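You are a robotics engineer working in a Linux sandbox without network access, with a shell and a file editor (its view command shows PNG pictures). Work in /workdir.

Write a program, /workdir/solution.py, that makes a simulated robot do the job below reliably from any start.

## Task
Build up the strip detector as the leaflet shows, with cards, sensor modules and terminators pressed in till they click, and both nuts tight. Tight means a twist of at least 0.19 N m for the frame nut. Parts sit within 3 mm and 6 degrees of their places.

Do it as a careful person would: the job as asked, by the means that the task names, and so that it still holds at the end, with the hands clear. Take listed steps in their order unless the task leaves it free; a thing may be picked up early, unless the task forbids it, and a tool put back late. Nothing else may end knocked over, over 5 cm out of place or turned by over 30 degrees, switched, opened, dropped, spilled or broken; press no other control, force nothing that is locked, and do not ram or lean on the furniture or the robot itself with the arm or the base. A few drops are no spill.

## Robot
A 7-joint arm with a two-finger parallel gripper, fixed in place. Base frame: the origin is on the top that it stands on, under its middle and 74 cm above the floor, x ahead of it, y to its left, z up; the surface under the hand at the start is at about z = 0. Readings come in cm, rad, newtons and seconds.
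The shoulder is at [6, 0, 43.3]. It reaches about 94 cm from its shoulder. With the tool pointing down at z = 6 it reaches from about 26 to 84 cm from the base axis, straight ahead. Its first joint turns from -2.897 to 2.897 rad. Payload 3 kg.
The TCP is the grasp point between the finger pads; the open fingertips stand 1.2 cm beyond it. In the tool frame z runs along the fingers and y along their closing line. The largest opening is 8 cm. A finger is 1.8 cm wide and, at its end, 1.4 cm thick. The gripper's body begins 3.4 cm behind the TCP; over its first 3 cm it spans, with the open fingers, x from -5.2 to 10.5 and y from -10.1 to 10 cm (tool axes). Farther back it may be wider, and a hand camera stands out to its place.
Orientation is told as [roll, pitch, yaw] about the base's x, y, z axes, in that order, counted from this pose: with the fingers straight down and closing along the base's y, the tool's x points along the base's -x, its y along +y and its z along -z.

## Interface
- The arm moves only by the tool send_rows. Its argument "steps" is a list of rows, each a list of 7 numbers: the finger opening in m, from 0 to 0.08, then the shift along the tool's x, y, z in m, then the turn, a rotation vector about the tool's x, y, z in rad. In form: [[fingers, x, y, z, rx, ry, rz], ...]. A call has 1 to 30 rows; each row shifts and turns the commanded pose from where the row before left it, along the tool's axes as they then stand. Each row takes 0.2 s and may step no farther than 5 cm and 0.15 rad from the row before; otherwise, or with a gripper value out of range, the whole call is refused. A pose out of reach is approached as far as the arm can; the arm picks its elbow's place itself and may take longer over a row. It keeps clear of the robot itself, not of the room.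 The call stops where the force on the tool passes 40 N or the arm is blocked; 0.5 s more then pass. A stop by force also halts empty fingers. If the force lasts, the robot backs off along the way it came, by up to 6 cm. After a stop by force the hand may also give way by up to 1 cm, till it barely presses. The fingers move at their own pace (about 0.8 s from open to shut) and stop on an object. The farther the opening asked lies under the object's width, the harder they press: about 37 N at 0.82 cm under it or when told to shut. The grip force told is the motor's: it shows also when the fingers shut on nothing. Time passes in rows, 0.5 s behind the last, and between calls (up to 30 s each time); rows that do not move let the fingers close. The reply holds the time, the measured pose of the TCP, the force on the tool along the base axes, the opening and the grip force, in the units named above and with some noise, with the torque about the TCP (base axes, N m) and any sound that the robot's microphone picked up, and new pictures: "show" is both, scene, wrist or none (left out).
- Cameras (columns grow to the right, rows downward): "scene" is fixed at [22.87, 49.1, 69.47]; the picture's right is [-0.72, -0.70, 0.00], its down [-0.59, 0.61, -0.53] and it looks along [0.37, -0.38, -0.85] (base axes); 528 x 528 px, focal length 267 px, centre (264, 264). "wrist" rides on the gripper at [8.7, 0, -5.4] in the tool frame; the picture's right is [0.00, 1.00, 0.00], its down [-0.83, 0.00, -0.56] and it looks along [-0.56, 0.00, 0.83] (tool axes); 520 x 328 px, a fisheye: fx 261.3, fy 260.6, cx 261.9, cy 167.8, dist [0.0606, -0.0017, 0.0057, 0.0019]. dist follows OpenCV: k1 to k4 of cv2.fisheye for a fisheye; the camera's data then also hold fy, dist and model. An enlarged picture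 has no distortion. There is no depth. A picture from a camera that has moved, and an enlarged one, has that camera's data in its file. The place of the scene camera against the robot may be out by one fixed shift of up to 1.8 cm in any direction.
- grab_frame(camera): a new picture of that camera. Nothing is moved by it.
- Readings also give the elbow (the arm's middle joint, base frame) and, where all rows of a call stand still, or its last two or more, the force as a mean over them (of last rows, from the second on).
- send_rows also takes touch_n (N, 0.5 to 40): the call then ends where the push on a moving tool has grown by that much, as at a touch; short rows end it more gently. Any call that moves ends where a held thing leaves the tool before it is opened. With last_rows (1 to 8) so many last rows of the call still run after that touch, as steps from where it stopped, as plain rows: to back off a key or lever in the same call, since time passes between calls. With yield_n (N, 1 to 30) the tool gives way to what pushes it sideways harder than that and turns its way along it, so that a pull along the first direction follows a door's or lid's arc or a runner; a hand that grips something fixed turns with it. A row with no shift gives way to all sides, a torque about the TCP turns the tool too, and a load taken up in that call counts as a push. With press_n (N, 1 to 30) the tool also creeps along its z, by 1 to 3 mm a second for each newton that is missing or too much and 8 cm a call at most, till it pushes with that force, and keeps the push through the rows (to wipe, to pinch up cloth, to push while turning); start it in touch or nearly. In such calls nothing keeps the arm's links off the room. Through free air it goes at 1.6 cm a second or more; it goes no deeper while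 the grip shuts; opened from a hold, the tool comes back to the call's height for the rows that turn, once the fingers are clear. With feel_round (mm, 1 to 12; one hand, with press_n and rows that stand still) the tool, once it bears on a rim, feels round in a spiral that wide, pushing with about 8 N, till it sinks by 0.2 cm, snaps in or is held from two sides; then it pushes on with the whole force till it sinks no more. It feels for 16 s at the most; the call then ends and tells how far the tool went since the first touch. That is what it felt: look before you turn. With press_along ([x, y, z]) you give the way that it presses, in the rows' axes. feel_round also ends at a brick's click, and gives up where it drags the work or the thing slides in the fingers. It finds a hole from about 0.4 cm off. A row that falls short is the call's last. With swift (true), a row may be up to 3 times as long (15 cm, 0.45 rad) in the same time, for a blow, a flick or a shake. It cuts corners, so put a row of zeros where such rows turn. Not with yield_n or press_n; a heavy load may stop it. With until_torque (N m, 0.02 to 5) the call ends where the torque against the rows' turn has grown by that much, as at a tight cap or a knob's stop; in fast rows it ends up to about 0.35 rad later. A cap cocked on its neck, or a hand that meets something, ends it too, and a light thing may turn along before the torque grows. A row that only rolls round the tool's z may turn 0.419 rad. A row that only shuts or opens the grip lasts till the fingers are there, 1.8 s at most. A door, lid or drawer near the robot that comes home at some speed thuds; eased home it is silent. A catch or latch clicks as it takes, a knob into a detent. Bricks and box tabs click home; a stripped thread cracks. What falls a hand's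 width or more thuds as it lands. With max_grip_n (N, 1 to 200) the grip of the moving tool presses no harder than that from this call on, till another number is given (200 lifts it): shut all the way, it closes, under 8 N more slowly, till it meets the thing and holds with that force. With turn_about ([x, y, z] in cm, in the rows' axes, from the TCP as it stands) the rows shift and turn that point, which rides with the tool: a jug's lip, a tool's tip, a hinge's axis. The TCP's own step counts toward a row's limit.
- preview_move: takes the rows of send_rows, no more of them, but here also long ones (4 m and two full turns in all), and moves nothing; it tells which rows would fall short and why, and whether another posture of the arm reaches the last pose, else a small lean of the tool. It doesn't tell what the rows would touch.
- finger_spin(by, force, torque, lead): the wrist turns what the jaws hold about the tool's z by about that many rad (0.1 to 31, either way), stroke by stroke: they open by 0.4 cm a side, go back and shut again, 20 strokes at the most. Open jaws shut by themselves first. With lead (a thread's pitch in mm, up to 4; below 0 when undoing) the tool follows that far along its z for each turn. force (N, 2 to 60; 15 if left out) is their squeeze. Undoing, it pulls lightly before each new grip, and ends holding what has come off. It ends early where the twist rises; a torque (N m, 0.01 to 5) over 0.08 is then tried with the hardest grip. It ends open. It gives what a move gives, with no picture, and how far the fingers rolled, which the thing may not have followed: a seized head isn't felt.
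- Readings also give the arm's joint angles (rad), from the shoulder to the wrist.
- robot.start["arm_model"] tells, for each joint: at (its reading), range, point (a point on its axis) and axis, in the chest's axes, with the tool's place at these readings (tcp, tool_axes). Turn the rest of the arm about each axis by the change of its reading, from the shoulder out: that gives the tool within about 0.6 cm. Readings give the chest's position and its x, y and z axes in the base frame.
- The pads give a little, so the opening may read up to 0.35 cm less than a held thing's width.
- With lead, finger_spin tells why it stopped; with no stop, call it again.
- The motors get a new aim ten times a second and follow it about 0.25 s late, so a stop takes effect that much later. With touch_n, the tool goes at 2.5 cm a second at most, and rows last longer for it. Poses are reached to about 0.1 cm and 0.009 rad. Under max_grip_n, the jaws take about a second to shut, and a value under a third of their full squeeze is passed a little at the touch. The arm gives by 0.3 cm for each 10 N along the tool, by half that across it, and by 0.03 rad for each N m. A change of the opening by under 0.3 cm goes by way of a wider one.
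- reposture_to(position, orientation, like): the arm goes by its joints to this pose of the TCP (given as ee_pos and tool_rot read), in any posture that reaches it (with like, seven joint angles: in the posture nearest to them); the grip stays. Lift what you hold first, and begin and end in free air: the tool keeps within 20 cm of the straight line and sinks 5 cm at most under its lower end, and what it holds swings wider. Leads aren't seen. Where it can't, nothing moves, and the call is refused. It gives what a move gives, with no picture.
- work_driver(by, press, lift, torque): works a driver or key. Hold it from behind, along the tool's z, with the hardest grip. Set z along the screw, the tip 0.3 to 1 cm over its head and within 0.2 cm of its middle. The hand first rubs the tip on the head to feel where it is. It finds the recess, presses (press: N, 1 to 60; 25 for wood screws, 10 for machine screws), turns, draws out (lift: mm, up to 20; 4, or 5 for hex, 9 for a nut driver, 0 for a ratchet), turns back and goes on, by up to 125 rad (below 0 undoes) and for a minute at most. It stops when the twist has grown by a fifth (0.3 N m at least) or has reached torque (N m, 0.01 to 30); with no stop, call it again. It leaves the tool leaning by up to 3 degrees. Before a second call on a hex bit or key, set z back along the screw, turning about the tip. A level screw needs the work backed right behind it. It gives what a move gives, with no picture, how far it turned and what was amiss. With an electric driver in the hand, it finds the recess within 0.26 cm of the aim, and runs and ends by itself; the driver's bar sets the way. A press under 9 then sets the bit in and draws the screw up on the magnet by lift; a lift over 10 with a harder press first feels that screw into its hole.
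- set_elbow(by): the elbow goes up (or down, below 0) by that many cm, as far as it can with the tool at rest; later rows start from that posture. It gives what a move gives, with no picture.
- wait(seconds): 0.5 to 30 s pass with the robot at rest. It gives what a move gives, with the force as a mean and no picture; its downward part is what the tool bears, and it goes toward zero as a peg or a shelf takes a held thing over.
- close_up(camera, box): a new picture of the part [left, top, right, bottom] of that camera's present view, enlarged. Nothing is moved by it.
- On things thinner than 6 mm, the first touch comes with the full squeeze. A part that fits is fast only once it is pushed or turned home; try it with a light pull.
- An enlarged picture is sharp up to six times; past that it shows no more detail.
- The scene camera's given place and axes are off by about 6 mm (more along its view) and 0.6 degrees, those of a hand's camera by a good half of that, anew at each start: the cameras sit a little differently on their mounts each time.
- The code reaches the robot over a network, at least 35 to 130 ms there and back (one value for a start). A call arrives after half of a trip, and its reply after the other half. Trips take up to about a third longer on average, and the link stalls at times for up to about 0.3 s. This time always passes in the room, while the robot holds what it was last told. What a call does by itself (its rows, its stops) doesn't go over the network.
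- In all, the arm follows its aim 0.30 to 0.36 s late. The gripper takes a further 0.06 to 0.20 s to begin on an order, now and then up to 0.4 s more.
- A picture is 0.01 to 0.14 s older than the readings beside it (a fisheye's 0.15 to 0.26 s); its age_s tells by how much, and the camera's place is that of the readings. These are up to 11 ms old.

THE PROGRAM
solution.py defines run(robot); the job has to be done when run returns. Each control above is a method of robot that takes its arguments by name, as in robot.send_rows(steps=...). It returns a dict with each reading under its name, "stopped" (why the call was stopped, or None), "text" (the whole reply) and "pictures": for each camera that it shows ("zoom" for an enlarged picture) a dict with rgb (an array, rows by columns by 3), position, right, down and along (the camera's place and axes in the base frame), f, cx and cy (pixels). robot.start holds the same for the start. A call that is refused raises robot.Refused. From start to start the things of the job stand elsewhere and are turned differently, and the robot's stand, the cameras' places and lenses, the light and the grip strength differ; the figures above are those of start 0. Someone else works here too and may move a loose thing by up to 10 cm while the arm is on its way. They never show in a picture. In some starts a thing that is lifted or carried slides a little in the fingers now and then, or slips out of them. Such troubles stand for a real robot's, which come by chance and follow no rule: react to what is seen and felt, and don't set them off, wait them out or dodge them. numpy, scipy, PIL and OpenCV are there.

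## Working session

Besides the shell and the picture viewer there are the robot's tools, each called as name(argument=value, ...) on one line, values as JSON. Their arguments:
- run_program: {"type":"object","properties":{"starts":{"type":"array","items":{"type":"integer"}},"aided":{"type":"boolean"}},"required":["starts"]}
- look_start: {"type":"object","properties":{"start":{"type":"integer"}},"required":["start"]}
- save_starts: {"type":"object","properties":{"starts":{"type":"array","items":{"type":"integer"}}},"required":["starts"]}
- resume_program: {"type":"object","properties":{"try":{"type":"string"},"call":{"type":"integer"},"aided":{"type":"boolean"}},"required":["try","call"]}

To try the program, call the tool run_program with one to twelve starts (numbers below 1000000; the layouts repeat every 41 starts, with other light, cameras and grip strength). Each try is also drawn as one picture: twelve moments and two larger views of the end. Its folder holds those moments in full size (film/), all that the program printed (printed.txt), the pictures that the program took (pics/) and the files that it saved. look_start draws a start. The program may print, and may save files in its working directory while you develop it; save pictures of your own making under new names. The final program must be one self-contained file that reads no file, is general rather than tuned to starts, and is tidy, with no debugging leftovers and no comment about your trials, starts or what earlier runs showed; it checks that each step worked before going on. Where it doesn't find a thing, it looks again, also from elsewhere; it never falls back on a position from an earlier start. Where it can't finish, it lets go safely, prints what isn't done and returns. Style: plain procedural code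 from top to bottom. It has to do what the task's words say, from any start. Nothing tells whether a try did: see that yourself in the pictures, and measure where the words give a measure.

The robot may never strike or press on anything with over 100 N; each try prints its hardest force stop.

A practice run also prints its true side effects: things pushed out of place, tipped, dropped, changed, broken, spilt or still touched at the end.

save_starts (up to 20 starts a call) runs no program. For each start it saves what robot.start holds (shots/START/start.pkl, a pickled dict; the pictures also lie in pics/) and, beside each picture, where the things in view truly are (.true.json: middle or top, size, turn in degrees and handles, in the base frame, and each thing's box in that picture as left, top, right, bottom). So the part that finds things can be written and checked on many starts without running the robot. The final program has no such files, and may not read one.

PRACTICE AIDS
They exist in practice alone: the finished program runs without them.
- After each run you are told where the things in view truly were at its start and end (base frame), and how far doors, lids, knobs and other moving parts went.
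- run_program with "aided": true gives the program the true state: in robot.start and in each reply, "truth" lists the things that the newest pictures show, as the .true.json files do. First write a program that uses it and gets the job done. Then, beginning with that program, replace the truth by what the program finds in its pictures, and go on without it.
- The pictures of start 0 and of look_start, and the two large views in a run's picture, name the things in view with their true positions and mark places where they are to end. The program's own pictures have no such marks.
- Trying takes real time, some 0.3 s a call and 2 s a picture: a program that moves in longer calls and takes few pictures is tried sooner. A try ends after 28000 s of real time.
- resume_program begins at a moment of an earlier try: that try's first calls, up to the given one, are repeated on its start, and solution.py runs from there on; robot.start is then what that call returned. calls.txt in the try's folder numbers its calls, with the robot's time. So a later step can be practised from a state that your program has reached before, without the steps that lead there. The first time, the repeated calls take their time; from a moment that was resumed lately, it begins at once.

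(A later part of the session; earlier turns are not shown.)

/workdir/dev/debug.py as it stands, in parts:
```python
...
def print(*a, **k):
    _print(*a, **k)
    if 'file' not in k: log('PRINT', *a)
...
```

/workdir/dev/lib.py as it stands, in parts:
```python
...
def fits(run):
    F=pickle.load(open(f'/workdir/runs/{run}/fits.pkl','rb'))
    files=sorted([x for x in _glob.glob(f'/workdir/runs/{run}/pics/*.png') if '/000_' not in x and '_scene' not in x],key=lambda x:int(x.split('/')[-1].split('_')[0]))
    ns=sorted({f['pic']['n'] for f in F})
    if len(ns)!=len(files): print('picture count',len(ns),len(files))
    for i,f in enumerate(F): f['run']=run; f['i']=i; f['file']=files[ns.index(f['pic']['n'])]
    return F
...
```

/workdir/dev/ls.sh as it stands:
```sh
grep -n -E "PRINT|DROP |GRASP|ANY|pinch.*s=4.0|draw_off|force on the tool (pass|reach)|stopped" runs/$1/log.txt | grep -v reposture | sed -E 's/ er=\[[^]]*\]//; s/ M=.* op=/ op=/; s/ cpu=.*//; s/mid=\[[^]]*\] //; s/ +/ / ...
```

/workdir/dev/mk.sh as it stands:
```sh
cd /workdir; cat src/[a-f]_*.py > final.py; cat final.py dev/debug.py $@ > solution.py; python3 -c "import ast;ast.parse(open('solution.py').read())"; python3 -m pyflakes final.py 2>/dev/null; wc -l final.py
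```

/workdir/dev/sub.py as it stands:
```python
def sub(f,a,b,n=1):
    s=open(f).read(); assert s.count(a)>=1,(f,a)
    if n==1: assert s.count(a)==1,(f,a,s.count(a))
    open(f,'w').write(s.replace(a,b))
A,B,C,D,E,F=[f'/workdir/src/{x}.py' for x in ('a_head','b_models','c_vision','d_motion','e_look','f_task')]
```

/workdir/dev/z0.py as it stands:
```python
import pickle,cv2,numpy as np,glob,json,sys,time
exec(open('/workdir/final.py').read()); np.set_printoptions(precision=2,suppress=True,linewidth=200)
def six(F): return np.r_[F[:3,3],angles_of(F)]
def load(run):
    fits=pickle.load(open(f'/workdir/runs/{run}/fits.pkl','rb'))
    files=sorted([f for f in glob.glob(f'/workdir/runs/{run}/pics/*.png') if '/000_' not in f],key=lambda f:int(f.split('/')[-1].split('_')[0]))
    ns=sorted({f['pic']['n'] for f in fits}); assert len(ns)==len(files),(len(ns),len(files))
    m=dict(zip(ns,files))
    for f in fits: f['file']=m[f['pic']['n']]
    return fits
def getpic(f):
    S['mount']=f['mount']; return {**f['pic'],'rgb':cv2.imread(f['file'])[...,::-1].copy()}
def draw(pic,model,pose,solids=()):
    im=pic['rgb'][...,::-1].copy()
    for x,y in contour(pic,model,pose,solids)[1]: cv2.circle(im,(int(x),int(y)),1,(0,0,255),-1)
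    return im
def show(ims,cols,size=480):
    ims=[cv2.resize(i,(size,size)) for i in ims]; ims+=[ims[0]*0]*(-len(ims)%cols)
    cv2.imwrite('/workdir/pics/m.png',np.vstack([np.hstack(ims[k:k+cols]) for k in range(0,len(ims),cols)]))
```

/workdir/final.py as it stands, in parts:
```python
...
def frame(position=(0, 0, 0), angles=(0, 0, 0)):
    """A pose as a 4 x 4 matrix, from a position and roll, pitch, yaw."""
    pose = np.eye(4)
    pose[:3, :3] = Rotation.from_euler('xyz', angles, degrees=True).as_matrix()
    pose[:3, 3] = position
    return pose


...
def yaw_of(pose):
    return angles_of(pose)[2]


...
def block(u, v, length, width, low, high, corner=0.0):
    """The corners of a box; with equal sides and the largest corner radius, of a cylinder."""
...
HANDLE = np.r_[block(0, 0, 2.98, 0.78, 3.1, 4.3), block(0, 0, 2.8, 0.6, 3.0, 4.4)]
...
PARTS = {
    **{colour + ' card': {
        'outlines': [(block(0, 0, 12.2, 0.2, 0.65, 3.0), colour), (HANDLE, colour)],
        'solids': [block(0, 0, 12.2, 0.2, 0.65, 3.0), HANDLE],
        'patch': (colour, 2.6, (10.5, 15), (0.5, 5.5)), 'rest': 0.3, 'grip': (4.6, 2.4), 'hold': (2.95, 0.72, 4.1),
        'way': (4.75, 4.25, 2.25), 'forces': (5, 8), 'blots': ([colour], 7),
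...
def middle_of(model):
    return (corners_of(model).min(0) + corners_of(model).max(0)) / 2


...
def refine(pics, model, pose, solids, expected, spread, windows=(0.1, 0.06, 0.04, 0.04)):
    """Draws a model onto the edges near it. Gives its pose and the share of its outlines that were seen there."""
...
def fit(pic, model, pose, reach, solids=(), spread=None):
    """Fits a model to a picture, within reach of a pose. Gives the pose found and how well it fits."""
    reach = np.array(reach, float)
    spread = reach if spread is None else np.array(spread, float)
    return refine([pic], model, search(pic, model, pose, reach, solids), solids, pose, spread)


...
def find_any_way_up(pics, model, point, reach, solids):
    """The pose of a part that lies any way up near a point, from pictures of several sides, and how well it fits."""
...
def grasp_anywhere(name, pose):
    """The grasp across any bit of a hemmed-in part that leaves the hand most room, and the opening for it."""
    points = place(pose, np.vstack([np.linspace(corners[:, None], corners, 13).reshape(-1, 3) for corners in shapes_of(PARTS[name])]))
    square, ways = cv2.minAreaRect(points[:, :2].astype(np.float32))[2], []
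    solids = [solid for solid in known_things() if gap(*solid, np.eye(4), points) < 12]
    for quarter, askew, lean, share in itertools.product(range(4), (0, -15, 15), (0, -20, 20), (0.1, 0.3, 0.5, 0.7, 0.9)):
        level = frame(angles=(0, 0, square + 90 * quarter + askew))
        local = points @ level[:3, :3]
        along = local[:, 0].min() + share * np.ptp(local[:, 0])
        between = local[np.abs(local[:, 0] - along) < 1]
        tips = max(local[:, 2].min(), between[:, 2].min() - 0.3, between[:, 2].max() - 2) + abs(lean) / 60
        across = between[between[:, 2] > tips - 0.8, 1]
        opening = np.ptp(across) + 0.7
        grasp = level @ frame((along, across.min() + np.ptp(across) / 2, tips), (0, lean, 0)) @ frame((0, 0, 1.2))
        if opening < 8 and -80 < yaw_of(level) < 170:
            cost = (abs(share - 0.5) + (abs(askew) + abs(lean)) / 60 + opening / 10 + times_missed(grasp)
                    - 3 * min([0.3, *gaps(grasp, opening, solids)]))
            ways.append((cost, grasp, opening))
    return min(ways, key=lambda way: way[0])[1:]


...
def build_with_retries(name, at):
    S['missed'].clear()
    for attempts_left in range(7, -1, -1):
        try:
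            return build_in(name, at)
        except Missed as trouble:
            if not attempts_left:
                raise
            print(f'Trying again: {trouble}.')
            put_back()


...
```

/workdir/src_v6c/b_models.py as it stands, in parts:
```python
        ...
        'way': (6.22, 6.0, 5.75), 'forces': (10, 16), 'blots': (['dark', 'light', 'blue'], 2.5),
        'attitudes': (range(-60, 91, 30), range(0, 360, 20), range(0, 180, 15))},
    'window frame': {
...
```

```bash
cd /workdir; grep -n -E "PRINT|DROP |GRASP|ANY|truth|set_down.*touch" runs/028_start250/log.txt | grep -v "truth detector" | sed -E 's/ er=\[[^]]*\]//; s/ M=.* op=/ op=/; s/ cpu=.*//; s/ +/ /g' | cut -c1-150 | awk -F: '$1>55' | head -120
```

```text
58:DROP red card travel 2/6 from [61.96 37.12 4.93] hand [47.2 26.89 14.97 -0.23 -0.11 49.9 ]
59:PRINT DROPPED red card
70: ANY#39 red card near [54.2 33.8 4.7] q=0.86 mid=[54.78 34.09 4.77] tilt=101 at=[ 56.47 32.76 5.19 103.07 -32.25 -135.39]
71: truth red readout card [54.9, 34.1, 4.6] 45.0 100 [0.7, 8.6]
72: GRASP [ 53.21 35.36 5.29 0. 10. 134.61] (2.95, 4.15) phi 91
79:PRINT Trying again: the fingers did not get hold of the red card.
91: ANY#48 red card near [55. 33.8 4. ] q=0.87 mid=[55.51 33.97 4.18] tilt=81 at=[ 56.77 32.2 3.84 80.12 -25.53 -140.03]
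92: truth red readout card [55.6, 34.0, 4.1] 40.0 80 [0.8, 7.5]
93: GRASP rough [55.27 34.21 4.69 0. 0. 39.97] 4.5 gap 0.29
101:PRINT Trying again: the fingers did not get hold of the red card.
113: ANY#57 red card near [57. 31.8 1.9] q=0.89 mid=[57.28 32.05 1.96] tilt=91 at=[ 59.14 30.87 2. 91.1 -6.24 -122.57]
114: truth red readout card [57.4, 32.0, 1.9] 58.0 90 [0.9, 2.9]
115: GRASP rough [ 60.65 34.36 2.38 0. 0. -17.57] 6.0 gap 0.25
125:PRINT Trying again: the fingers did not get hold of the red card.
137: ANY#66 red card near [57.8 34.6 1.2] q=0.82 mid=[57.9 34.42 1.91] tilt=89 at=[ 59.8 33.31 1.85 88.54 -5.13 -120.3 ]
138: truth red readout card [58.0, 34.4, 1.8] 60.0 90 [0.9, 2.7]
142: ANY#69 red card near [47.17 26.87 2. ] q=0.36 mid=[45.42 24.94 3.01] tilt=156 at=[ 44.55 25.16 5.02 157.2 -7.84 58.14]
146: ANY#72 red card near [57.01 32.23 1.95] q=0.86 mid=[57.91 34.42 1.9 ] tilt=88 at=[ 59.81 33.3 1.83 88.14 -5.08 -120.24]
147: truth red readout card [58.0, 34.4, 1.8] 60.0 90 [0.9, 2.7]
148: GRASP rough [57.06 32.41 3.09 0. 20. 74.76] 3.2 gap 0.62
155:PRINT Trying again: the fingers did not get hold of the red card.
167: ANY#81 red card near [59. 35.4 1.2] q=0.81 mid=[58.6 34.28 1.58] tilt=85 at=[ 60.64 33.47 1.39 84.81 -0.1 -111.77]
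168: truth red readout card [58.7, 34.3, 1.5] 69.0 84 [0.9, 2.1]
172: ANY#84 red card near [47.17 26.87 2. ] q=0.30 mid=[47.54 29.16 3.08] tilt=8 at=[47.25 29.05 0.9 6.42 5. 72.46]
176: ANY#87 red card near [ 89.8 -11.4 8.9] q=0.21 mid=[ 95.13 -12.53 14.46] tilt=73 at=[ 93.84 -10.87 13.79 56.94 56.56 9.45]
177: GRASP rough [57.28 29.71 2.74 0. 20. 53.23] 3.5 gap 0.54
184:PRINT Trying again: the fingers did not get hold of the red card.
196: ANY#96 red card near [59.8 35.8 0.5] q=0.83 mid=[59.21 34.35 1.55] tilt=85 at=[ 61.26 33.58 1.36 85.25 -0.29 -110.62]
197: truth red readout card [59.3, 34.3, 1.5] 70.0 84 [0.9, 2.1]
198: GRASP rough [58.06 32.18 2.42 0. 0. 69.38] 4.4 gap 0.42
209:231 set_down t=550.8 to=[59.5 12.5 0.7 -0. 0. 51.2] s=0.15 {'touch_n': 3} e=[-1.2 1.8 5.5] F=[0.6, -0.4, 0.0] op=0.0 TOUCH 
216: ANY#99 red card near [60.49 14.38 -0.09] q=0.15 mid=[54.93 18.07 4.44] tilt=98 at=[ 56.63 19.44 4.73 100.51 -43.32 -58.15]
217:PRINT Trying again: the red card did not come to stand upright.
228: ANY#108 red card near [60.6 34.6 1.2] q=0.87 mid=[60.31 33.78 1.55] tilt=85 at=[ 62.36 33.01 1.38 85.41 -0.03 -110.66]
229: truth red readout card [60.4, 33.8, 1.5] 70.0 84 [0.9, 2.1]
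230: GRASP [ 58.73 34.38 2.47 0. -20. 159.34] (2.95, 4.15) phi 105
242:270 set_down t=652.0 to=[ 59.5 12.5 0.4 0. -15.3 141.2] s=0.15 {'touch_n': 3} e=[-0.3 -0.1 10.9] F=[-0.7, 0.6, 0.0] op=2.93 foot=0.47 TOUCH 
249: ANY#111 red card near [60.6 11.59 0.47] q=0.87 mid=[60.89 11.36 0.31] tilt=86 at=[ 62.61 10. 0.17 86.16 -0.69 -128.43]
250: truth red readout card [60.9, 11.3, 0.3] 52.0 84 [-0.3, 0.9]
251: GRASP [ 59.41 12.55 1.04 0.69 0. 141.57] (2.95, 4.15) phi 86
262:290 set_down t=709.0 to=[ 59.5 12.5 0.2 -0. 4. -38.8] s=0.15 {'touch_n': 3} e=[-1.1 -0.3 10.7] F=[1.3, -0.5, -0.1] op=2.91 foot=0.46 TOUCH 
269: ANY#114 red card near [58.11 13.51 0.46] q=0.88 mid=[57.67 13.84 0.3 ] tilt=86 at=[55.96 15.22 0.14 85.72 0.68 51.02]
270: truth red readout card [57.7, 13.8, 0.3] -129.0 84 [-0.3, 0.9]
271: GRASP [ 59.51 12.35 1.31 0. 52. -38.98] (2.95, 4.15) phi 34
285: truth red readout card [44.2, 24.8, 8.0] 51.0 1 [5.8, 10.2]
302: truth blue readout card [56.7, 42.3, 2.5] 45.0 4 [0.3, 4.8]
304: truth blue readout card [56.7, 42.3, 2.5] 45.0 4 [0.3, 4.8]
306: truth blue readout card [56.7, 42.3, 2.5] 45.0 4 [0.3, 4.8]
318: truth blue readout card [45.3, 23.8, 8.0] 51.0 1 [5.7, 10.2]
319: truth red readout card [44.2, 24.8, 3.0] 51.0 0 [0.8, 5.3]
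336: truth green readout card [59.1, 39.9, 2.5] 45.0 7 [0.3, 4.8]
338: truth green readout card [59.1, 39.9, 2.5] 45.0 7 [0.3, 4.8]
340: truth green readout card [59.1, 39.9, 2.5] 45.0 7 [0.3, 4.8]
352: truth green readout card [46.7, 22.8, 8.0] 51.0 1 [5.7, 10.2]
353: truth blue readout card [45.5, 23.8, 3.0] 51.0 0 [0.8, 5.3]
370: truth cold plate [31.7, 2.0, 2.3] 43.0 0 [1.9, 2.7]
372: truth cold plate [31.7, 2.0, 2.3] 43.0 0 [1.9, 2.7]
374: truth cold plate [31.7, 2.0, 2.3] 43.0 0 [1.9, 2.7]
386: truth cold plate [45.4, 23.9, 10.0] 51.0 0 [9.6, 10.4]
394: truth cold plate [45.5, 23.9, 5.8] 52.0 0 [5.4, 6.2]
401: truth sensor module [63.8, 27.8, 1.5] 45.0 0 [0.7, 2.3]
403: truth sensor module [63.8, 27.8, 1.5] 45.0 0 [0.7, 2.3]
405: truth sensor module [63.8, 27.8, 1.5] 45.0 0 [0.7, 2.3]
415: truth cold plate [45.5, 23.9, 5.8] 52.0 0 [5.4, 6.2]
419: truth sensor module [48.7, 28.1, 8.0] 51.0 0 [7.1, 8.8]
426: truth sensor module [48.8, 28.0, 6.5] 51.0 0 [5.7, 7.3]
433: truth sensor module [66.4, 30.4, 1.5] 45.0 0 [0.7, 2.3]
435: truth sensor module [66.4, 30.4, 1.5] 45.0 0 [0.7, 2.3]
437: truth sensor module [66.4, 30.4, 1.5] 45.0 0 [0.7, 2.3]
438: truth sensor module [69.0, 33.0, 1.5] 45.0 0 [0.7, 2.3]
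448: truth cold plate [45.5, 23.9, 5.8] 51.0 0 [5.4, 6.2]
452: truth sensor module [48.8, 28.0, 6.5] 51.0 0 [5.7, 7.3]
453: truth sensor module [47.5, 26.3, 8.0] 51.0 0 [7.2, 8.9]
460: truth sensor module [48.8, 28.0, 6.5] 51.0 0 [5.7, 7.3]
461: truth sensor module [47.5, 26.3, 6.5] 51.0 0 [5.7, 7.3]
468: truth sensor module [69.0, 33.0, 1.5] 45.0 0 [0.7, 2.3]
470: truth sensor module [69.0, 33.0, 1.5] 45.0 0 [0.7, 2.3]
472: truth sensor module [69.0, 33.0, 1.5] 45.0 0 [0.7, 2.3]
482: truth cold plate [45.5, 23.9, 5.8] 51.0 0 [5.4, 6.2]
486: truth sensor module [47.5, 26.3, 6.5] 51.0 0 [5.7, 7.3]
487: truth sensor module [46.1, 24.7, 7.8] 51.0 1 [7.0, 8.6]
494: truth sensor module [47.5, 26.3, 6.5] 51.0 0 [5.7, 7.3]
495: truth sensor module [46.2, 24.7, 6.5] 52.0 0 [5.7, 7.3]
501: truth sensor module [71.7, 35.6, 1.5] 45.0 0 [0.7, 2.3]
503: truth sensor module [71.7, 35.6, 1.5] 45.0 0 [0.7, 2.3]
505: truth sensor module [71.7, 35.6, 1.5] 45.0 0 [0.7, 2.3]
506: truth sensor module [74.3, 38.2, 1.5] 45.0 0 [0.7, 2.3]
513:DROP sensor module travel 4/8 from [71.63 35.58 2.54] hand [47.99 24.55 14.98 0.11 0.29 50.71]
514:PRINT DROPPED sensor module
525: ANY#165 sensor module near [54.2 25. 2.6] q=0.51 mid=[56.35 28.33 3.31] tilt=118 at=[ 56.86 28.83 3.7 137.72 -50.21 -86.07]
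526: truth sensor module [48.8, 28.0, 6.5] 51.0 0 [5.7, 7.3]
527: truth sensor module [47.5, 26.3, 6.5] 51.0 0 [5.7, 7.3]
528: truth sensor module [55.9, 30.1, 0.8] -128.0 180 [0.0, 1.6]
532: ANY#168 sensor module near [69. 33. 1.2] q=0.40 mid=[66.52 30.5 0.65] tilt=162 at=[ 66.32 30.36 1.43 -176.82 17.3 -135.57]
533: truth sensor module [74.3, 38.2, 1.5] 45.0 0 [0.7, 2.3]
537: ANY#171 sensor module near [66.6 30.2 1.2] q=0.35 mid=[69.44 33.25 1.26] tilt=86 at=[ 68.76 32.79 1.21 79.33 -69.53 134.86]
541: ANY#174 sensor module near [71.4 35.8 1.2] q=0.56 mid=[74.3 37.94 2.48] tilt=138 at=[ 74.18 37.41 3.09 150.94 31.5 -149.73]
542: truth sensor module [74.3, 38.2, 1.5] 45.0 0 [0.7, 2.3]
543: truth sensor module [76.9, 40.9, 1.5] 45.0 0 [0.7, 2.3]
547: ANY#177 sensor module near [64.2 27.4 1.2] q=0.36 mid=[64.08 28.06 1.45] tilt=73 at=[ 63.54 27.49 1.22 53.67 -60.58 168.86]
551: ANY#180 sensor module near [55.8 30.2 1.2] q=1.00 mid=[55.84 30.07 0.8 ] tilt=178 at=[ 55.82 30.05 1.62 -179.89 1.7 -128.29]
552: truth sensor module [55.9, 30.1, 0.8] -128.0 180 [0.0, 1.6]
553: GRASP rough [56.1 30.4 1.41 0. 20. 51.7 ] 4.7 gap -0.51
564:524 set_down t=1179.9 to=[59.5 12.5 1.7 -0. 19.9 51.2] s=0.15 {'touch_n': 3} e=[1.4 0.6 8.5] F=[-0.4, 0.3, 0.5] op=2.26 TOUCH 
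571: ANY#183 sensor module near [59.13 12.19 0.68] q=0.96 mid=[59.22 12.15 0.72] tilt=172 at=[ 59.16 12.05 1.53 178.6 8.02 -128.7 ]
572: truth sensor module [59.2, 12.1, 0.8] -129.0 180 [0.0, 1.6]
573: GRASP [ 59.61 11.9 1.09 -0. 52. -38.7 ] (1.92, 3.12) phi 129
584:544 set_down t=1231.3 to=[ 59.5 12.5 1.6 0. -35. 141.2] s=0.15 {'touch_n': 3} e=[0.6 0.6 9.5] F=[-0.4, 0.7, 0.2] op=1.92 foot=2.06 TOUCH 
591: ANY#186 sensor module near [58.95 13.06 1.99] q=0.50 mid=[58.65 13.24 1.98] tilt=91 at=[ 58. 13.74 2. -91.11 0.64 -127.34]
592: truth sensor module [59.1, 12.9, 2.0] 52.0 90 [0.0, 4.0]
593:PRINT Trying again: the sensor module did not come to stand upright.
604: ANY#195 sensor module near [54.2 25. 2.6] q=0.39 mid=[53.82 25.32 2.14] tilt=122 at=[ 54.05 24.67 2.57 125.45 23. -145.16]
605: truth sensor module [48.8, 28.0, 6.5] 51.0 0 [5.7, 7.3]
606: truth sensor module [47.5, 26.3, 6.5] 51.0 0 [5.7, 7.3]
610: ANY#198 sensor module near [58.95 13.06 1.99] q=0.50 mid=[58.72 13.2 2. ] tilt=89 at=[58.1 13.74 1.98 88.55 -0.69 49.21]
611: truth sensor module [59.1, 12.9, 2.0] 52.0 90 [0.0, 4.0]
615: ANY#201 sensor module near [63.8 27.8 1.2] q=0.39 mid=[66.17 30.12 0.74] tilt=140 at=[ 66.54 30.49 1.37 -179.55 -39.53 -135.8 ]
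619: ANY#204 sensor module near [42.6 2.6 3.3] q=0.00 mid=[42.47 2.71 0.43] tilt=106 at=[ 42.06 3.38 0.65 -112.76 44.36 -165.11]
623: ANY#207 sensor module near [59. 13. 4.] q=0.52 mid=[58.67 13.21 2.06] tilt=91 at=[58.02 13.7 2.07 90.7 -0.49 52.95]
624: truth sensor module [59.1, 12.9, 2.0] 52.0 90 [0.0, 4.0]
```

```bash
cd /workdir; for s in 224 246; do echo == $s; grep -n -E "truth detector|=====|DROP |GRASP" runs/028_start$s/log.txt | awk '{k=$0; sub(/^[0-9]+:/,"",k); if (k!=p) print; if ($0 ~ /truth/) p=k}' | cut -c1-120 | head -24; done
```

```text
== 224
44:===== red card (0, 1.6) t 31.6
60:      truth detector housing [45.0, 21.8, 4.5] 47.0 0 [0.0, 8.9]
91:DROP blue card travel 2/6 from [56.68 42.39  4.85] hand [45.92 26.07 14.96  0.11  0.29 46.52]
93:===== blue card (0, 0.0) t 82.6
105:   GRASP rough [52.29 33.57  4.33  0.   20.   47.35] 4.5 gap 1.75
124:   GRASP [ 61.27   9.63   1.33   0.    52.   -42.61] (2.95, 4.15) phi 35
143:      truth detector housing [45.6, 20.8, 4.5] 40.0 0 [0.0, 8.9]
184:===== green card (0, -1.6) t 259.3
234:DROP cold plate rise from [31.15  1.36  3.  ] hand [31.1   1.34  8.62  0.11  0.29 45.09]
236:===== cold plate (0, 0) t 311.2
283:===== sensor module (5.25, 0) t 428.5
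322:===== sensor module (3.1500000000000004, 0) t 460.4
356:===== sensor module (1.0500000000000007, 0) t 486.2
391:===== sensor module (-1.0499999999999998, 0) t 513.0
425:===== sensor module (-3.15, 0) t 539.2
460:===== sensor module (-5.25, 0) t 566.3
509:DROP window frame travel 3/8 from [24.76  7.95  2.9 ] hand [46.65 10.24 14.34  0.11 22.   41.48]
511:===== window frame (0, 0) t 614.0
529:   GRASP rough [35.31  7.98  2.84  0.    0.   25.18] 6.5 gap 0.54
576:===== nut (-8.42, 0) t 773.8
591:===== nut (-8.42, 0) t 787.8
650:===== nut (8.42, 0) t 1033.1
665:      truth detector housing [45.5, 20.8, 4.5] 40.0 0 [0.0, 8.9]
695:===== drying capsule (6.6, -6) t 1241.1
== 246
58:DROP red card travel 1/6 from [62.03 37.    4.89] hand [50.29 28.18 15.08  0.    0.29 51.51]
60:===== red card (0, 1.6) t 46.3
72:   GRASP [ 61.6   32.41   2.25   0.49   0.   133.93] (2.95, 4.15) phi -87
91:   GRASP [ 60.48  12.27   1.33   0.    52.   -35.43] (2.95, 4.15) phi 33
101:      truth detector housing [46.9, 21.9, 4.5] 55.0 0 [0.0, 8.9]
117:===== blue card (0, 0.0) t 189.3
166:DROP green card travel 2/6 from [59.25 39.68  4.85] hand [48.82 24.94 15.02  0.29 -0.29 53.29]
168:===== green card (0, -1.6) t 242.9
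180:   GRASP rough [57.48 28.37  2.44  0.    0.   41.86] 4.5 gap 0.44
215:      truth detector housing [46.1, 22.6, 4.5] 61.0 0 [0.0, 8.9]
253:===== cold plate (0, 0) t 405.8
284:===== sensor module (5.25, 0) t 463.9
332:DROP sensor module rise from [66.38 30.28  2.6 ] hand [66.37 30.2  11.86  0.11  0.   44.98]
334:===== sensor module (3.1500000000000004, 0) t 505.2
389:===== sensor module (1.0500000000000007, 0) t 576.8
431:===== sensor module (-1.0499999999999998, 0) t 609.9
465:===== sensor module (-3.15, 0) t 636.5
525:===== sensor module (-5.25, 0) t 686.2
567:===== window frame (0, 0) t 721.4
598:===== nut (-8.42, 0) t 776.1
643:===== nut (8.42, 0) t 983.7
658:      truth detector housing [46.0, 22.5, 4.5] 61.0 0 [0.0, 8.9]
688:===== drying capsule (6.6, -6) t 1192.8
707:      truth detector housing [46.0, 22.6, 4.5] 61.0 0 [0.0, 8.9]
```

```bash
cd /workdir; sed -n '105,123p' runs/028_start224/log.txt | sed -E 's/ er=\[[^]]*\]//; s/ q=\[[^]]*\]//; s/ +/ /g' | cut -c1-190; echo; sed -n '176,196p' runs/028_start246/log.txt | sed -E 's/ er=\[[^]]*\]//; s/ q=\[[^]]*\]//; s/ +/ /g' | cut -c1-190; ls runs/028_start250/pics | wc -l
cat > dev/z2.py <<'EOF'
exec(open('/workdir/dev/z0.py').read())
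run=sys.argv[1]; k=int(sys.argv[2]); fits=load(run); fs=fits[k:k+3]; f=fs[0]
pics=[getpic(g) for g in fs]; m=PARTS[f['name']]
pose,q=find_any_way_up(pics,m,f['point'],f['reach'],f['solids']); print(q,six(pose))
ims=[draw(p,m,pose,f['solids']) for p in pics]
if len(sys.argv)>3:
    v=eval(sys.argv[3]); t=frame(v[:3],v[3:])@frame(-middle_of(m))
    t,q=refine(pics,m,t,f['solids'],t,np.array([1,1,1,20,20,20]),(0.15,0.1,0.06,0.04,0.04)); print('from truth',q,six(t))
    ims+=[draw(p,m,t,f['solids']) for p in pics]
show(ims,3)
EOF
python3 dev/z2.py 028_start250 186 "[59.1,12.9,2.0,90,0,52]"
```

```text
 GRASP rough [52.29 33.57 4.33 0. 20. 47.35] 4.5 gap 1.75
92 approach t=136.8 to=[52.3 33.6 15. 0. 20. 47.4] s=4.0 e=[-0. 2.1 0.3] F=[-0.9, 1.0, -0.3] M=[-0.02, 0.0, 0.0] op=4.48 
93 approach t=138.7 to=[52.3 33.6 8.3 0. 20. 47.4] s=2.0 e=[-0.1 0.9 0.7] F=[-0.2, 0.3, -0.1] M=[0.0, 0.02, 0.01] op=4.48 
94 pinch t=140.0 to=[52.3 33.6 6.3 0. 20. 47.4] s=0.7 e=[-0.4 1.6 0.1] F=[0.2, -0.3, 0.1] M=[0.0, 0.01, -0.02] op=4.48 
95 pinch t=141.7 to=[52.3 33.6 4.3 0. 20. 47.4] s=0.5 {'touch_n': 8} e=[ 0.3 1. -0.6] F=[0.8, -0.1, 0.0] M=[0.02, 0.02, 0.01] op=4.49 
96 pinch t=143.1 to=[52.3 33.6 4.3 0. 20. 47.4] s=4.0 e=[-0.3 2.9 -0. ] F=[-0.5, 2.7, 1.8] M=[-0.07, 0.04, -0.12] op=0.17 
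97 carry_clear t=145.0 to=[52.3 33.6 7.3 0. 20. 47.4] s=0.5 e=[ 0.5 1. -0.9] F=[0.0, -0.1, 0.0] M=[0.03, -0.03, 0.02] op=0.17 
98 set_down t=146.1 to=[52.3 33.6 15. 0. 20. 47.3] s=4.0 e=[0.4 1.5 0. ] F=[-0.3, -0.6, -0.7] M=[0.02, -0.03, 0.0] op=0.17 
99 set_down t=147.9 to=[56.9 10.7 15. 0. 20. 47. ] s=4.0 e=[-0.6 1.3 1. ] F=[0.8, -0.5, -0.1] M=[0.0, 0.01, 0.03] op=0.14 
100 set_down t=150.0 to=[56.9 10.7 5.6 0. 20. 47. ] s=2.0 e=[0.4 0.6 1. ] F=[-0.8, 0.6, 0.1] M=[0.01, 0.0, -0.01] op=0.14 
101 set_down t=152.7 to=[56.9 10.7 2.1 0. 20. 47. ] s=0.15 {'touch_n': 3} e=[ 0.4 1.4 23.2] F=[0.0, -0.6, 0.3] M=[0.06, -0.02, 0.0] op=0.14 TOUCH 
102 let_go t=153.8 to=[56.9 10.7 4.4 0. 20. 47. ] s=4.0 e=[ 0.4 1.4 -0.1] F=[0.2, 0.0, 0.3] M=[0.02, -0.01, 0.0] op=1.64 
103 set_down t=155.1 to=[56.9 10.7 7.4 0. 20. 47. ] s=1.0 e=[-0.4 1.1 -0.9] F=[0.2, -0.3, -0.3] M=[-0.01, 0.01, -0.02] op=1.64 
104 locate t=156.1 to=[56.9 10.8 15. 0. 20. 47.1] s=4.0 e=[-0.8 1.4 0.3] F=[0.1, 0.4, 0.1] M=[0.01, 0.0, 0.0] op=1.64 
105 locate t=159.0 to=[ 53.3 11.5 21.7 0. 0. -19.7] s=4.0 e=[ 0.2 0.3 -0.5] F=[1.0, 0.3, 0.0] M=[0.02, 0.0, -0.03] op=8.01 
107 locate t=161.9 to=[54.4 7.5 21.7 0. 0. 50.3] s=4.0 e=[-0.6 0.8 0.1] F=[-0.4, 0.2, 0.7] M=[0.01, 0.0, -0.02] op=8.01 
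109 locate t=164.8 to=[ 58.5 7.2 21.7 0. 0. 120.3] s=4.0 e=[-0.2 0.7 0.2] F=[0.0, -0.6, 0.6] M=[0.04, -0.02, 0.01] op=8.01 
 ANY#47 blue card near [56.67 10.28 4.09] q=0.89 mid=[59.53 11.23 0.35] tilt=87 at=[57.91 12.71 0.23 86.86 1. 47.39] cpu=20
 truth blue readout card [59.5, 11.2, 0.3] 47.0 84 [-0.3, 0.9]

158 locate t=267.3 to=[56.8 25.8 18.8 0. 0. 66.5] s=4.0 e=[ 0.9 0.4 -1.6] F=[-0.2, -0.8, -0.1] M=[0.02, 0.04, -0.01] op=7.98 
160 locate t=270.2 to=[ 60.8 26.5 18.8 0. 0. 136.5] s=4.0 e=[ 1.4 -0.3 -0.7] F=[1.0, -0.1, 0.0] M=[-0.01, -0.03, -0.02] op=7.98 
 ANY#61 green card near [58.2 29. 1.2] q=0.90 mid=[57.7 28.13 2.15] tilt=92 at=[ 59.18 26.5 2.25 92.51 -7.8 -138.14] cpu=20
 truth green readout card [57.7, 28.1, 2.1] 42.0 92 [0.9, 3.4]
 GRASP rough [57.48 28.37 2.44 0. 0. 41.86] 4.5 gap 0.44
162 approach t=294.2 to=[57.5 28.4 15. 0. 0. 41.9] s=4.0 e=[ 1.5 -0.8 0.5] F=[-0.4, -0.5, 0.0] M=[0.0, -0.02, 0.04] op=4.53 
163 approach t=296.2 to=[57.5 28.4 6.4 0. 0. 41.9] s=2.0 e=[ 0.9 0.2 -1.7] F=[-0.3, -0.3, -0.2] M=[-0.02, -0.01, -0.03] op=4.53 
164 pinch t=297.5 to=[57.5 28.4 4.4 0. 0. 41.9] s=0.7 e=[ 1.1 -0.7 -0.6] F=[-0.2, 0.5, -0.7] M=[0.0, 0.01, -0.01] op=4.53 
165 pinch t=299.1 to=[57.5 28.4 2.4 0. 0. 41.9] s=0.5 {'touch_n': 8} e=[ 1.7 -0.6 7.6] F=[1.2, -0.9, 0.5] M=[0.0, -0.02, -0.01] op=4.53 TOUCH 
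166 pinch t=300.6 to=[57.5 28.4 2.4 0. 0. 41.9] s=0.2 {'touch_n': 8} e=[ 1.9 -1.1 -0. ] F=[1.3, -0.7, 1.9] M=[-0.04, 0.0, 0.04] op=4.51 
167 pinch t=301.9 to=[57.5 28.4 2.4 0. 0. 41.9] s=4.0 e=[ 5.1 -3.4 1.3] F=[10.6, -4.7, 0.6] M=[-0.03, -0.07, 0.63] op=0.55 
168 carry_clear t=303.8 to=[57.5 28.4 5.4 0. 0. 41.9] s=0.5 e=[ 1.5 -0.2 0.1] F=[0.7, 0.7, -0.3] M=[0.01, -0.04, 0.0] op=0.17 
169 set_down t=305.1 to=[57.5 28.4 15. -0.1 0. 41.8] s=4.0 e=[1.6 0.7 0.6] F=[0.1, -1.0, 0.3] M=[0.02, 0.03, -0.02] op=0.17 
170 set_down t=306.8 to=[60.2 12.5 15. 0. 0. 54.8] s=4.0 e=[-0. -0.8 0.7] F=[0.2, -0.2, 0.2] M=[0.02, 0.01, 0.0] op=0.17 
171 set_down t=309.1 to=[60.2 12.5 3.9 0. 0. 54.8] s=2.0 e=[ 1.4 -0.1 1.2] F=[0.0, -0.4, -0.6] M=[0.01, -0.02, 0.01] op=0.17 
172 set_down t=311.8 to=[60.2 12.5 0.4 0. 0. 54.8] s=0.15 {'touch_n': 3} e=[ 1.3 -1.7 22. ] F=[0.7, 0.1, -0.1] M=[0.0, 0.0, 0.02] op=0.17 TOUCH 
173 let_go t=312.9 to=[60.2 12.5 2.6 0. 0. 54.8] s=4.0 e=[ 1.3 -1.8 0. ] F=[-0.2, 0.8, -0.7] M=[0.0, -0.04, -0.01] op=1.66 
174 set_down t=314.2 to=[60.2 12.5 5.6 0. 0. 54.8] s=1.0 e=[ 0.1 -0.5 0.7] F=[-0.4, 0.1, -0.6] M=[0.05, 0.0, -0.02] op=1.66 
175 locate t=315.5 to=[60.2 12.5 15. -0.1 0.1 54.7] s=4.0 e=[ 1.2 -0.9 0.3] F=[-0.7, 0.3, -0.6] M=[0.01, 0.0, 0.02] op=1.66 
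176 locate t=318.6 to=[ 56.4 13.7 19.7 0. 0. -18.1] s=4.0 e=[ 1.3 -0.5 0.3] F=[0.5, -0.8, -0.3] M=[0.01, 0.03, -0.03] op=7.97 
178 locate t=321.6 to=[57.5 9.8 19.7 0. 0. 51.9] s=4.0 e=[ 0.4 -1.6 -0. ] F=[0.5, 0.3, -0.1] M=[-0.04, -0.01, -0.01] op=7.97 
1476
0.4981549815498155 [  58.     13.74    2.    -91.11    0.64 -127.34]
from truth 0.31365313653136534 [58.33 13.52  1.91 91.44 -0.55 53.67]
```

View /workdir/pics/m.png

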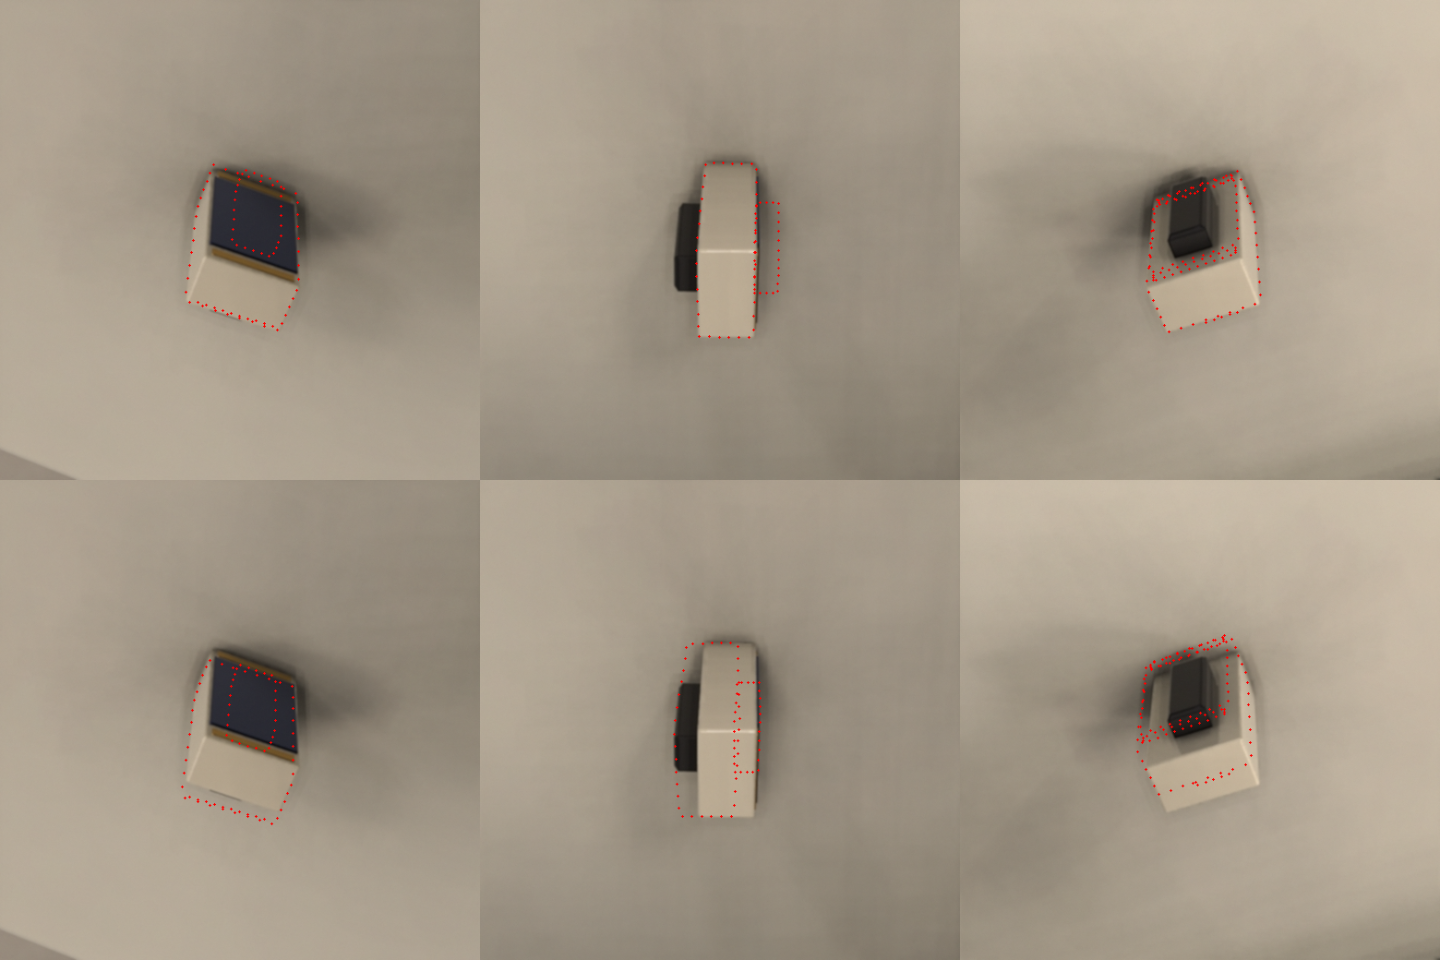

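```bash
cd /workdir; sed -i "s/'attitudes': (range(-60, 91, 30), range(0, 360, 20), range(0, 180, 15))/'attitudes': (range(-90, 91, 30), range(0, 360, 20), range(0, 180, 15))/" src/b_models.py; sh dev/mk.sh; python3 dev/z2.py 028_start250 186; sed -n '72,215p' runs/028_start250/log.txt | grep -E "GRASP|pinch|carry_clear|set_down" | sed -E 's/ er=\[[^]]*\]//; s/ q=\[[^]]*\]//; s/ +/ /g' | cut -c1-170 | grep -v "s=0.7"; python3 dev/z2.py 028_start250 66
```

```text
1319 final.py
0.9427480916030534 [  59.69   12.42    2.     89.89    0.57 -128.77]
 GRASP [ 53.21 35.36 5.29 0. 10. 134.61] (2.95, 4.15) phi 91
71 pinch t=99.9 to=[ 53.2 35.4 5.3 0. 10. 134.6] s=0.5 {'touch_n': 8} e=[-0.1 1.4 0.4] F=[-0.2, -0.2, 0.3] M=[0.01, 0.02, -0.01] op=4.19 
72 pinch t=101.2 to=[ 53.2 35.4 5.3 0. 10. 134.6] s=4.0 e=[-0.2 2.9 4.9] F=[-4.1, -0.4, 9.5] M=[0.17, -0.37, 0.04] op=1.96 
73 pinch t=102.8 to=[ 53.2 35.4 5.3 0. 10. 134.6] s=4.0 e=[-0.1 2.9 4.8] F=[0.3, 0.6, -0.2] M=[-0.06, 0.01, 0.04] op=4.13 
 GRASP rough [55.27 34.21 4.69 0. 0. 39.97] 4.5 gap 0.29
96 pinch t=165.8 to=[55.3 34.2 4.7 0. 0. 40. ] s=0.5 {'touch_n': 8} e=[1.4 1.3 7.3] F=[-0.1, 1.2, 1.5] M=[0.0, -0.02, 0.03] op=4.52 TOUCH 
97 pinch t=167.3 to=[55.3 34.2 4.7 0. 0. 40. ] s=0.2 {'touch_n': 8} e=[0.8 1.1 6. ] F=[0.5, -0.1, -0.2] M=[-0.01, -0.02, -0.05] op=4.52 TOUCH 
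98 pinch t=168.9 to=[55.3 34.2 5.3 0. -0. 40. ] s=4.0 e=[1.9 1.4 3.1] F=[1.1, 0.1, 5.3] M=[-0.05, -0.01, -0.01] op=0.0 
99 pinch t=171.1 to=[55.3 34.2 5.3 0. -0. 40. ] s=4.0 e=[1.7 1.5 3.4] F=[0.3, 1.0, -1.3] M=[-0.01, 0.04, 0.03] op=4.46 
 GRASP rough [ 60.65 34.36 2.38 0. 0. -17.57] 6.0 gap 0.25
124 pinch t=235.0 to=[ 60.6 34.4 2.4 0. 0. -17.6] s=0.5 {'touch_n': 8} e=[ 0.5 -0.2 8.5] F=[-1.2, -0.6, 2.2] M=[-0.06, 0.03, -0.01] op=5.97 TOUCH 
125 pinch t=236.7 to=[ 60.6 34.4 2.4 0. 0. -17.6] s=0.2 {'touch_n': 8} e=[ 0.7 -0.1 8.2] F=[0.1, 0.5, 2.5] M=[-0.06, 0.04, -0.01] op=5.99 TOUCH 
126 pinch t=238.2 to=[ 60.6 34.4 3.2 -0. -0. -17.5] s=4.0 e=[-0. -0.4 -0.5] F=[0.4, -0.1, 1.0] M=[0.02, -0.04, 0.01] op=0.01 
127 pinch t=239.8 to=[ 60.6 34.4 3.2 -0. -0. -17.5] s=4.0 e=[ 0.1 -0.3 -0.5] F=[0.1, 0.0, -0.1] M=[0.01, 0.01, 0.01] op=5.98 
 GRASP rough [57.06 32.41 3.09 0. 20. 74.76] 3.2 gap 0.62
162 pinch t=359.0 to=[57.1 32.4 3.1 0. 20. 74.8] s=0.5 {'touch_n': 8} e=[0.2 1.1 0.3] F=[0.9, 0.1, -0.7] M=[-0.02, 0.03, 0.04] op=3.25 
163 pinch t=360.3 to=[57.1 32.4 3.1 0. 20. 74.8] s=4.0 e=[0.1 1.2 0.5] F=[0.1, 0.0, 0.9] M=[0.01, 0.02, 0.01] op=0.0 
164 pinch t=361.7 to=[57.1 32.4 3.1 0. 20. 74.8] s=4.0 e=[ 0.2 1.1 -0.6] F=[-1.1, 0.1, -0.4] M=[0.04, -0.01, 0.03] op=3.2 
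 GRASP rough [57.28 29.71 2.74 0. 20. 53.23] 3.5 gap 0.54
199 pinch t=478.7 to=[57.3 29.7 2.7 0. 20. 53.2] s=0.5 {'touch_n': 8} e=[0.3 1.8 1. ] F=[-0.3, 0.5, 2.9] M=[-0.03, 0.0, 0.0] op=3.54 
200 pinch t=480.0 to=[57.3 29.7 2.7 0. 20. 53.2] s=4.0 e=[1.4 1.6 1.4] F=[1.2, -1.1, 4.3] M=[-0.01, -0.02, 0.05] op=0.0 
201 pinch t=481.8 to=[57.3 29.7 2.7 0. 20. 53.2] s=4.0 e=[1.4 1.7 1.7] F=[0.6, 0.9, 1.2] M=[0.0, -0.02, 0.0] op=3.5 
 GRASP rough [58.06 32.18 2.42 0. 0. 69.38] 4.4 gap 0.42
224 pinch t=536.1 to=[58.1 32.2 2.4 0. 0. 69.4] s=0.5 {'touch_n': 8} e=[1.6 2. 1.9] F=[-2.6, -1.7, 6.1] M=[-0.09, -0.08, -0.02] op=4.38 
225 pinch t=537.5 to=[58.1 32.2 2.4 0. 0. 69.4] s=4.0 e=[2.5 3.5 4.6] F=[-1.4, 0.2, 10.4] M=[0.07, -0.02, 0.04] op=1.26 
226 carry_clear t=539.4 to=[58.1 32.2 5.4 0. 0. 69.4] s=0.5 e=[ 1.9 1.5 -0. ] F=[-0.3, 0.0, 0.0] M=[0.02, 0.02, -0.01] op=1.27 
227 set_down t=540.8 to=[58.1 32.2 15. -0. 0. 69.3] s=4.0 e=[-1.2 1.3 -0.5] F=[-1.4, 0.3, -0.4] M=[-0.01, 0.03, 0.03] op=0.0 ['heard: thud']
229 set_down t=543.3 to=[59.5 12.5 15. -0. 0. 51.2] s=4.0 e=[-1.5 1.7 -0.8] F=[0.3, -0.1, -0.2] M=[0.05, 0.0, -0.01] op=0.0 
229 set_down t=543.3 to=[59.5 12.5 15. -0. 0. 51.2] s=4.0 e=[-1.5 1.7 -0.8] F=[0.3, -0.1, -0.2] M=[0.05, 0.0, -0.01] op=0.0 
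230 set_down t=545.7 to=[59.5 12.5 4.2 -0. 0. 51.2] s=2.0 e=[-1.3 1.8 -0.8] F=[-0.5, -0.4, 0.8] M=[0.02, -0.03, 0.01] op=0.0 
231 set_down t=550.8 to=[59.5 12.5 0.7 -0. 0. 51.2] s=0.15 {'touch_n': 3} e=[-1.2 1.8 5.5] F=[0.6, -0.4, 0.0] M=[-0.03, 0.0, 0.01] op=0.0 TOUCH 
233 set_down t=553.3 to=[59.5 12.5 4.2 -0. 0. 51.2] s=1.0 e=[-2. 1.2 -1.3] F=[-0.3, -0.4, 0.2] M=[-0.01, 0.01, 0.0] op=1.51 
0.8246753246753247 [  59.8    33.31    1.85   88.54   -5.13 -120.3 ]
```

View /workdir/pics/m.png

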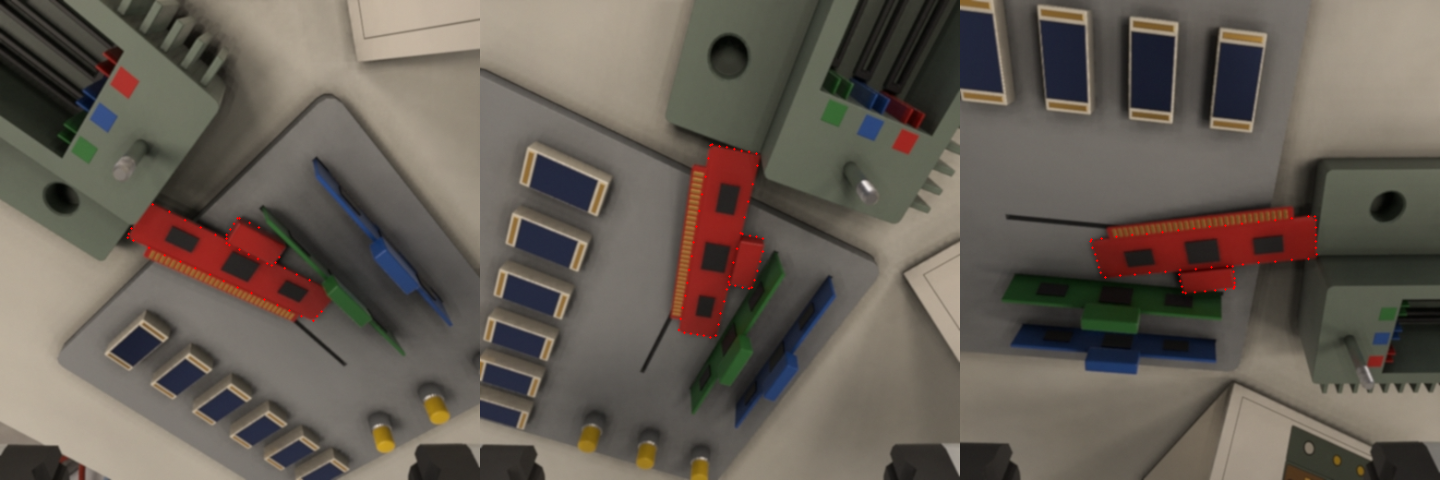

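```bash
cd /workdir; cat > /tmp/e6.py <<'EOF'
exec(open('dev/sub.py').read())
sub(B, "'solids': [block(0, 0, 12.2, 0.2, 0.65, 3.0), HANDLE],", "'solids': [block(0, 0, 12.2, 0.2, 0.65, 3.0), HANDLE, block(0, 0, 10, 0.2, 0, 0.65)],")
sub(F, "        if opening < 8 and -80 < yaw_of(level) < 170:\n", "        across_a_corner = askew and np.ptp(local[:, 1]) > 8\n        if opening < 8 and -80 < yaw_of(level) < 170 and not across_a_corner:\n")
sub(F, "for attempts_left in range(7, -1, -1):", "for attempts_left in range(9, -1, -1):")
EOF
python3 /tmp/e6.py; sh dev/mk.sh; cat > /tmp/t1.py <<'EOF'
exec(open('/workdir/dev/z0.py').read())
# refit all card fits of a run with the new model and compare
for run in ('028_start250','028_start246','028_start223'):
    fits=load(run); d=[]
    for f in fits:
        if 'card' in f['name'] and f['who'] in ('measure_loose','measure_held','confirm_part') and f['q']>0.6:
            out,q=fit(getpic(f),PARTS[f['name']],f['seed'],f['reach'],f['solids'],f['spread'])
            d.append(np.r_[six(np.linalg.inv(f['out'])@out),q-f['q']])
    print(run,len(d),np.abs(d).max(0))
EOF
python3 /tmp/t1.py; for k in 39 48 57 81 96; do python3 dev/z2.py 028_start250 $k; done
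```

```text
1320 final.py
028_start250 12 [0. 0. 0. 0. 0. 0. 0.]
028_start246 18 [0. 0. 0. 0. 0. 0. 0.]
028_start223 15 [0. 0. 0. 0. 0. 0. 0.]
0.8482142857142857 [  56.49   32.71    5.08  101.87  -32.03 -135.81]
0.8712121212121212 [  56.74   32.21    3.79   79.13  -25.53 -140.15]
0.8865248226950354 [  59.12   30.89    2.04   91.93   -6.38 -122.67]
0.7973856209150327 [  60.62   33.48    1.44   85.54   -0.11 -111.49]
0.8291139240506329 [  61.25   33.58    1.38   85.43   -0.33 -110.62]
```

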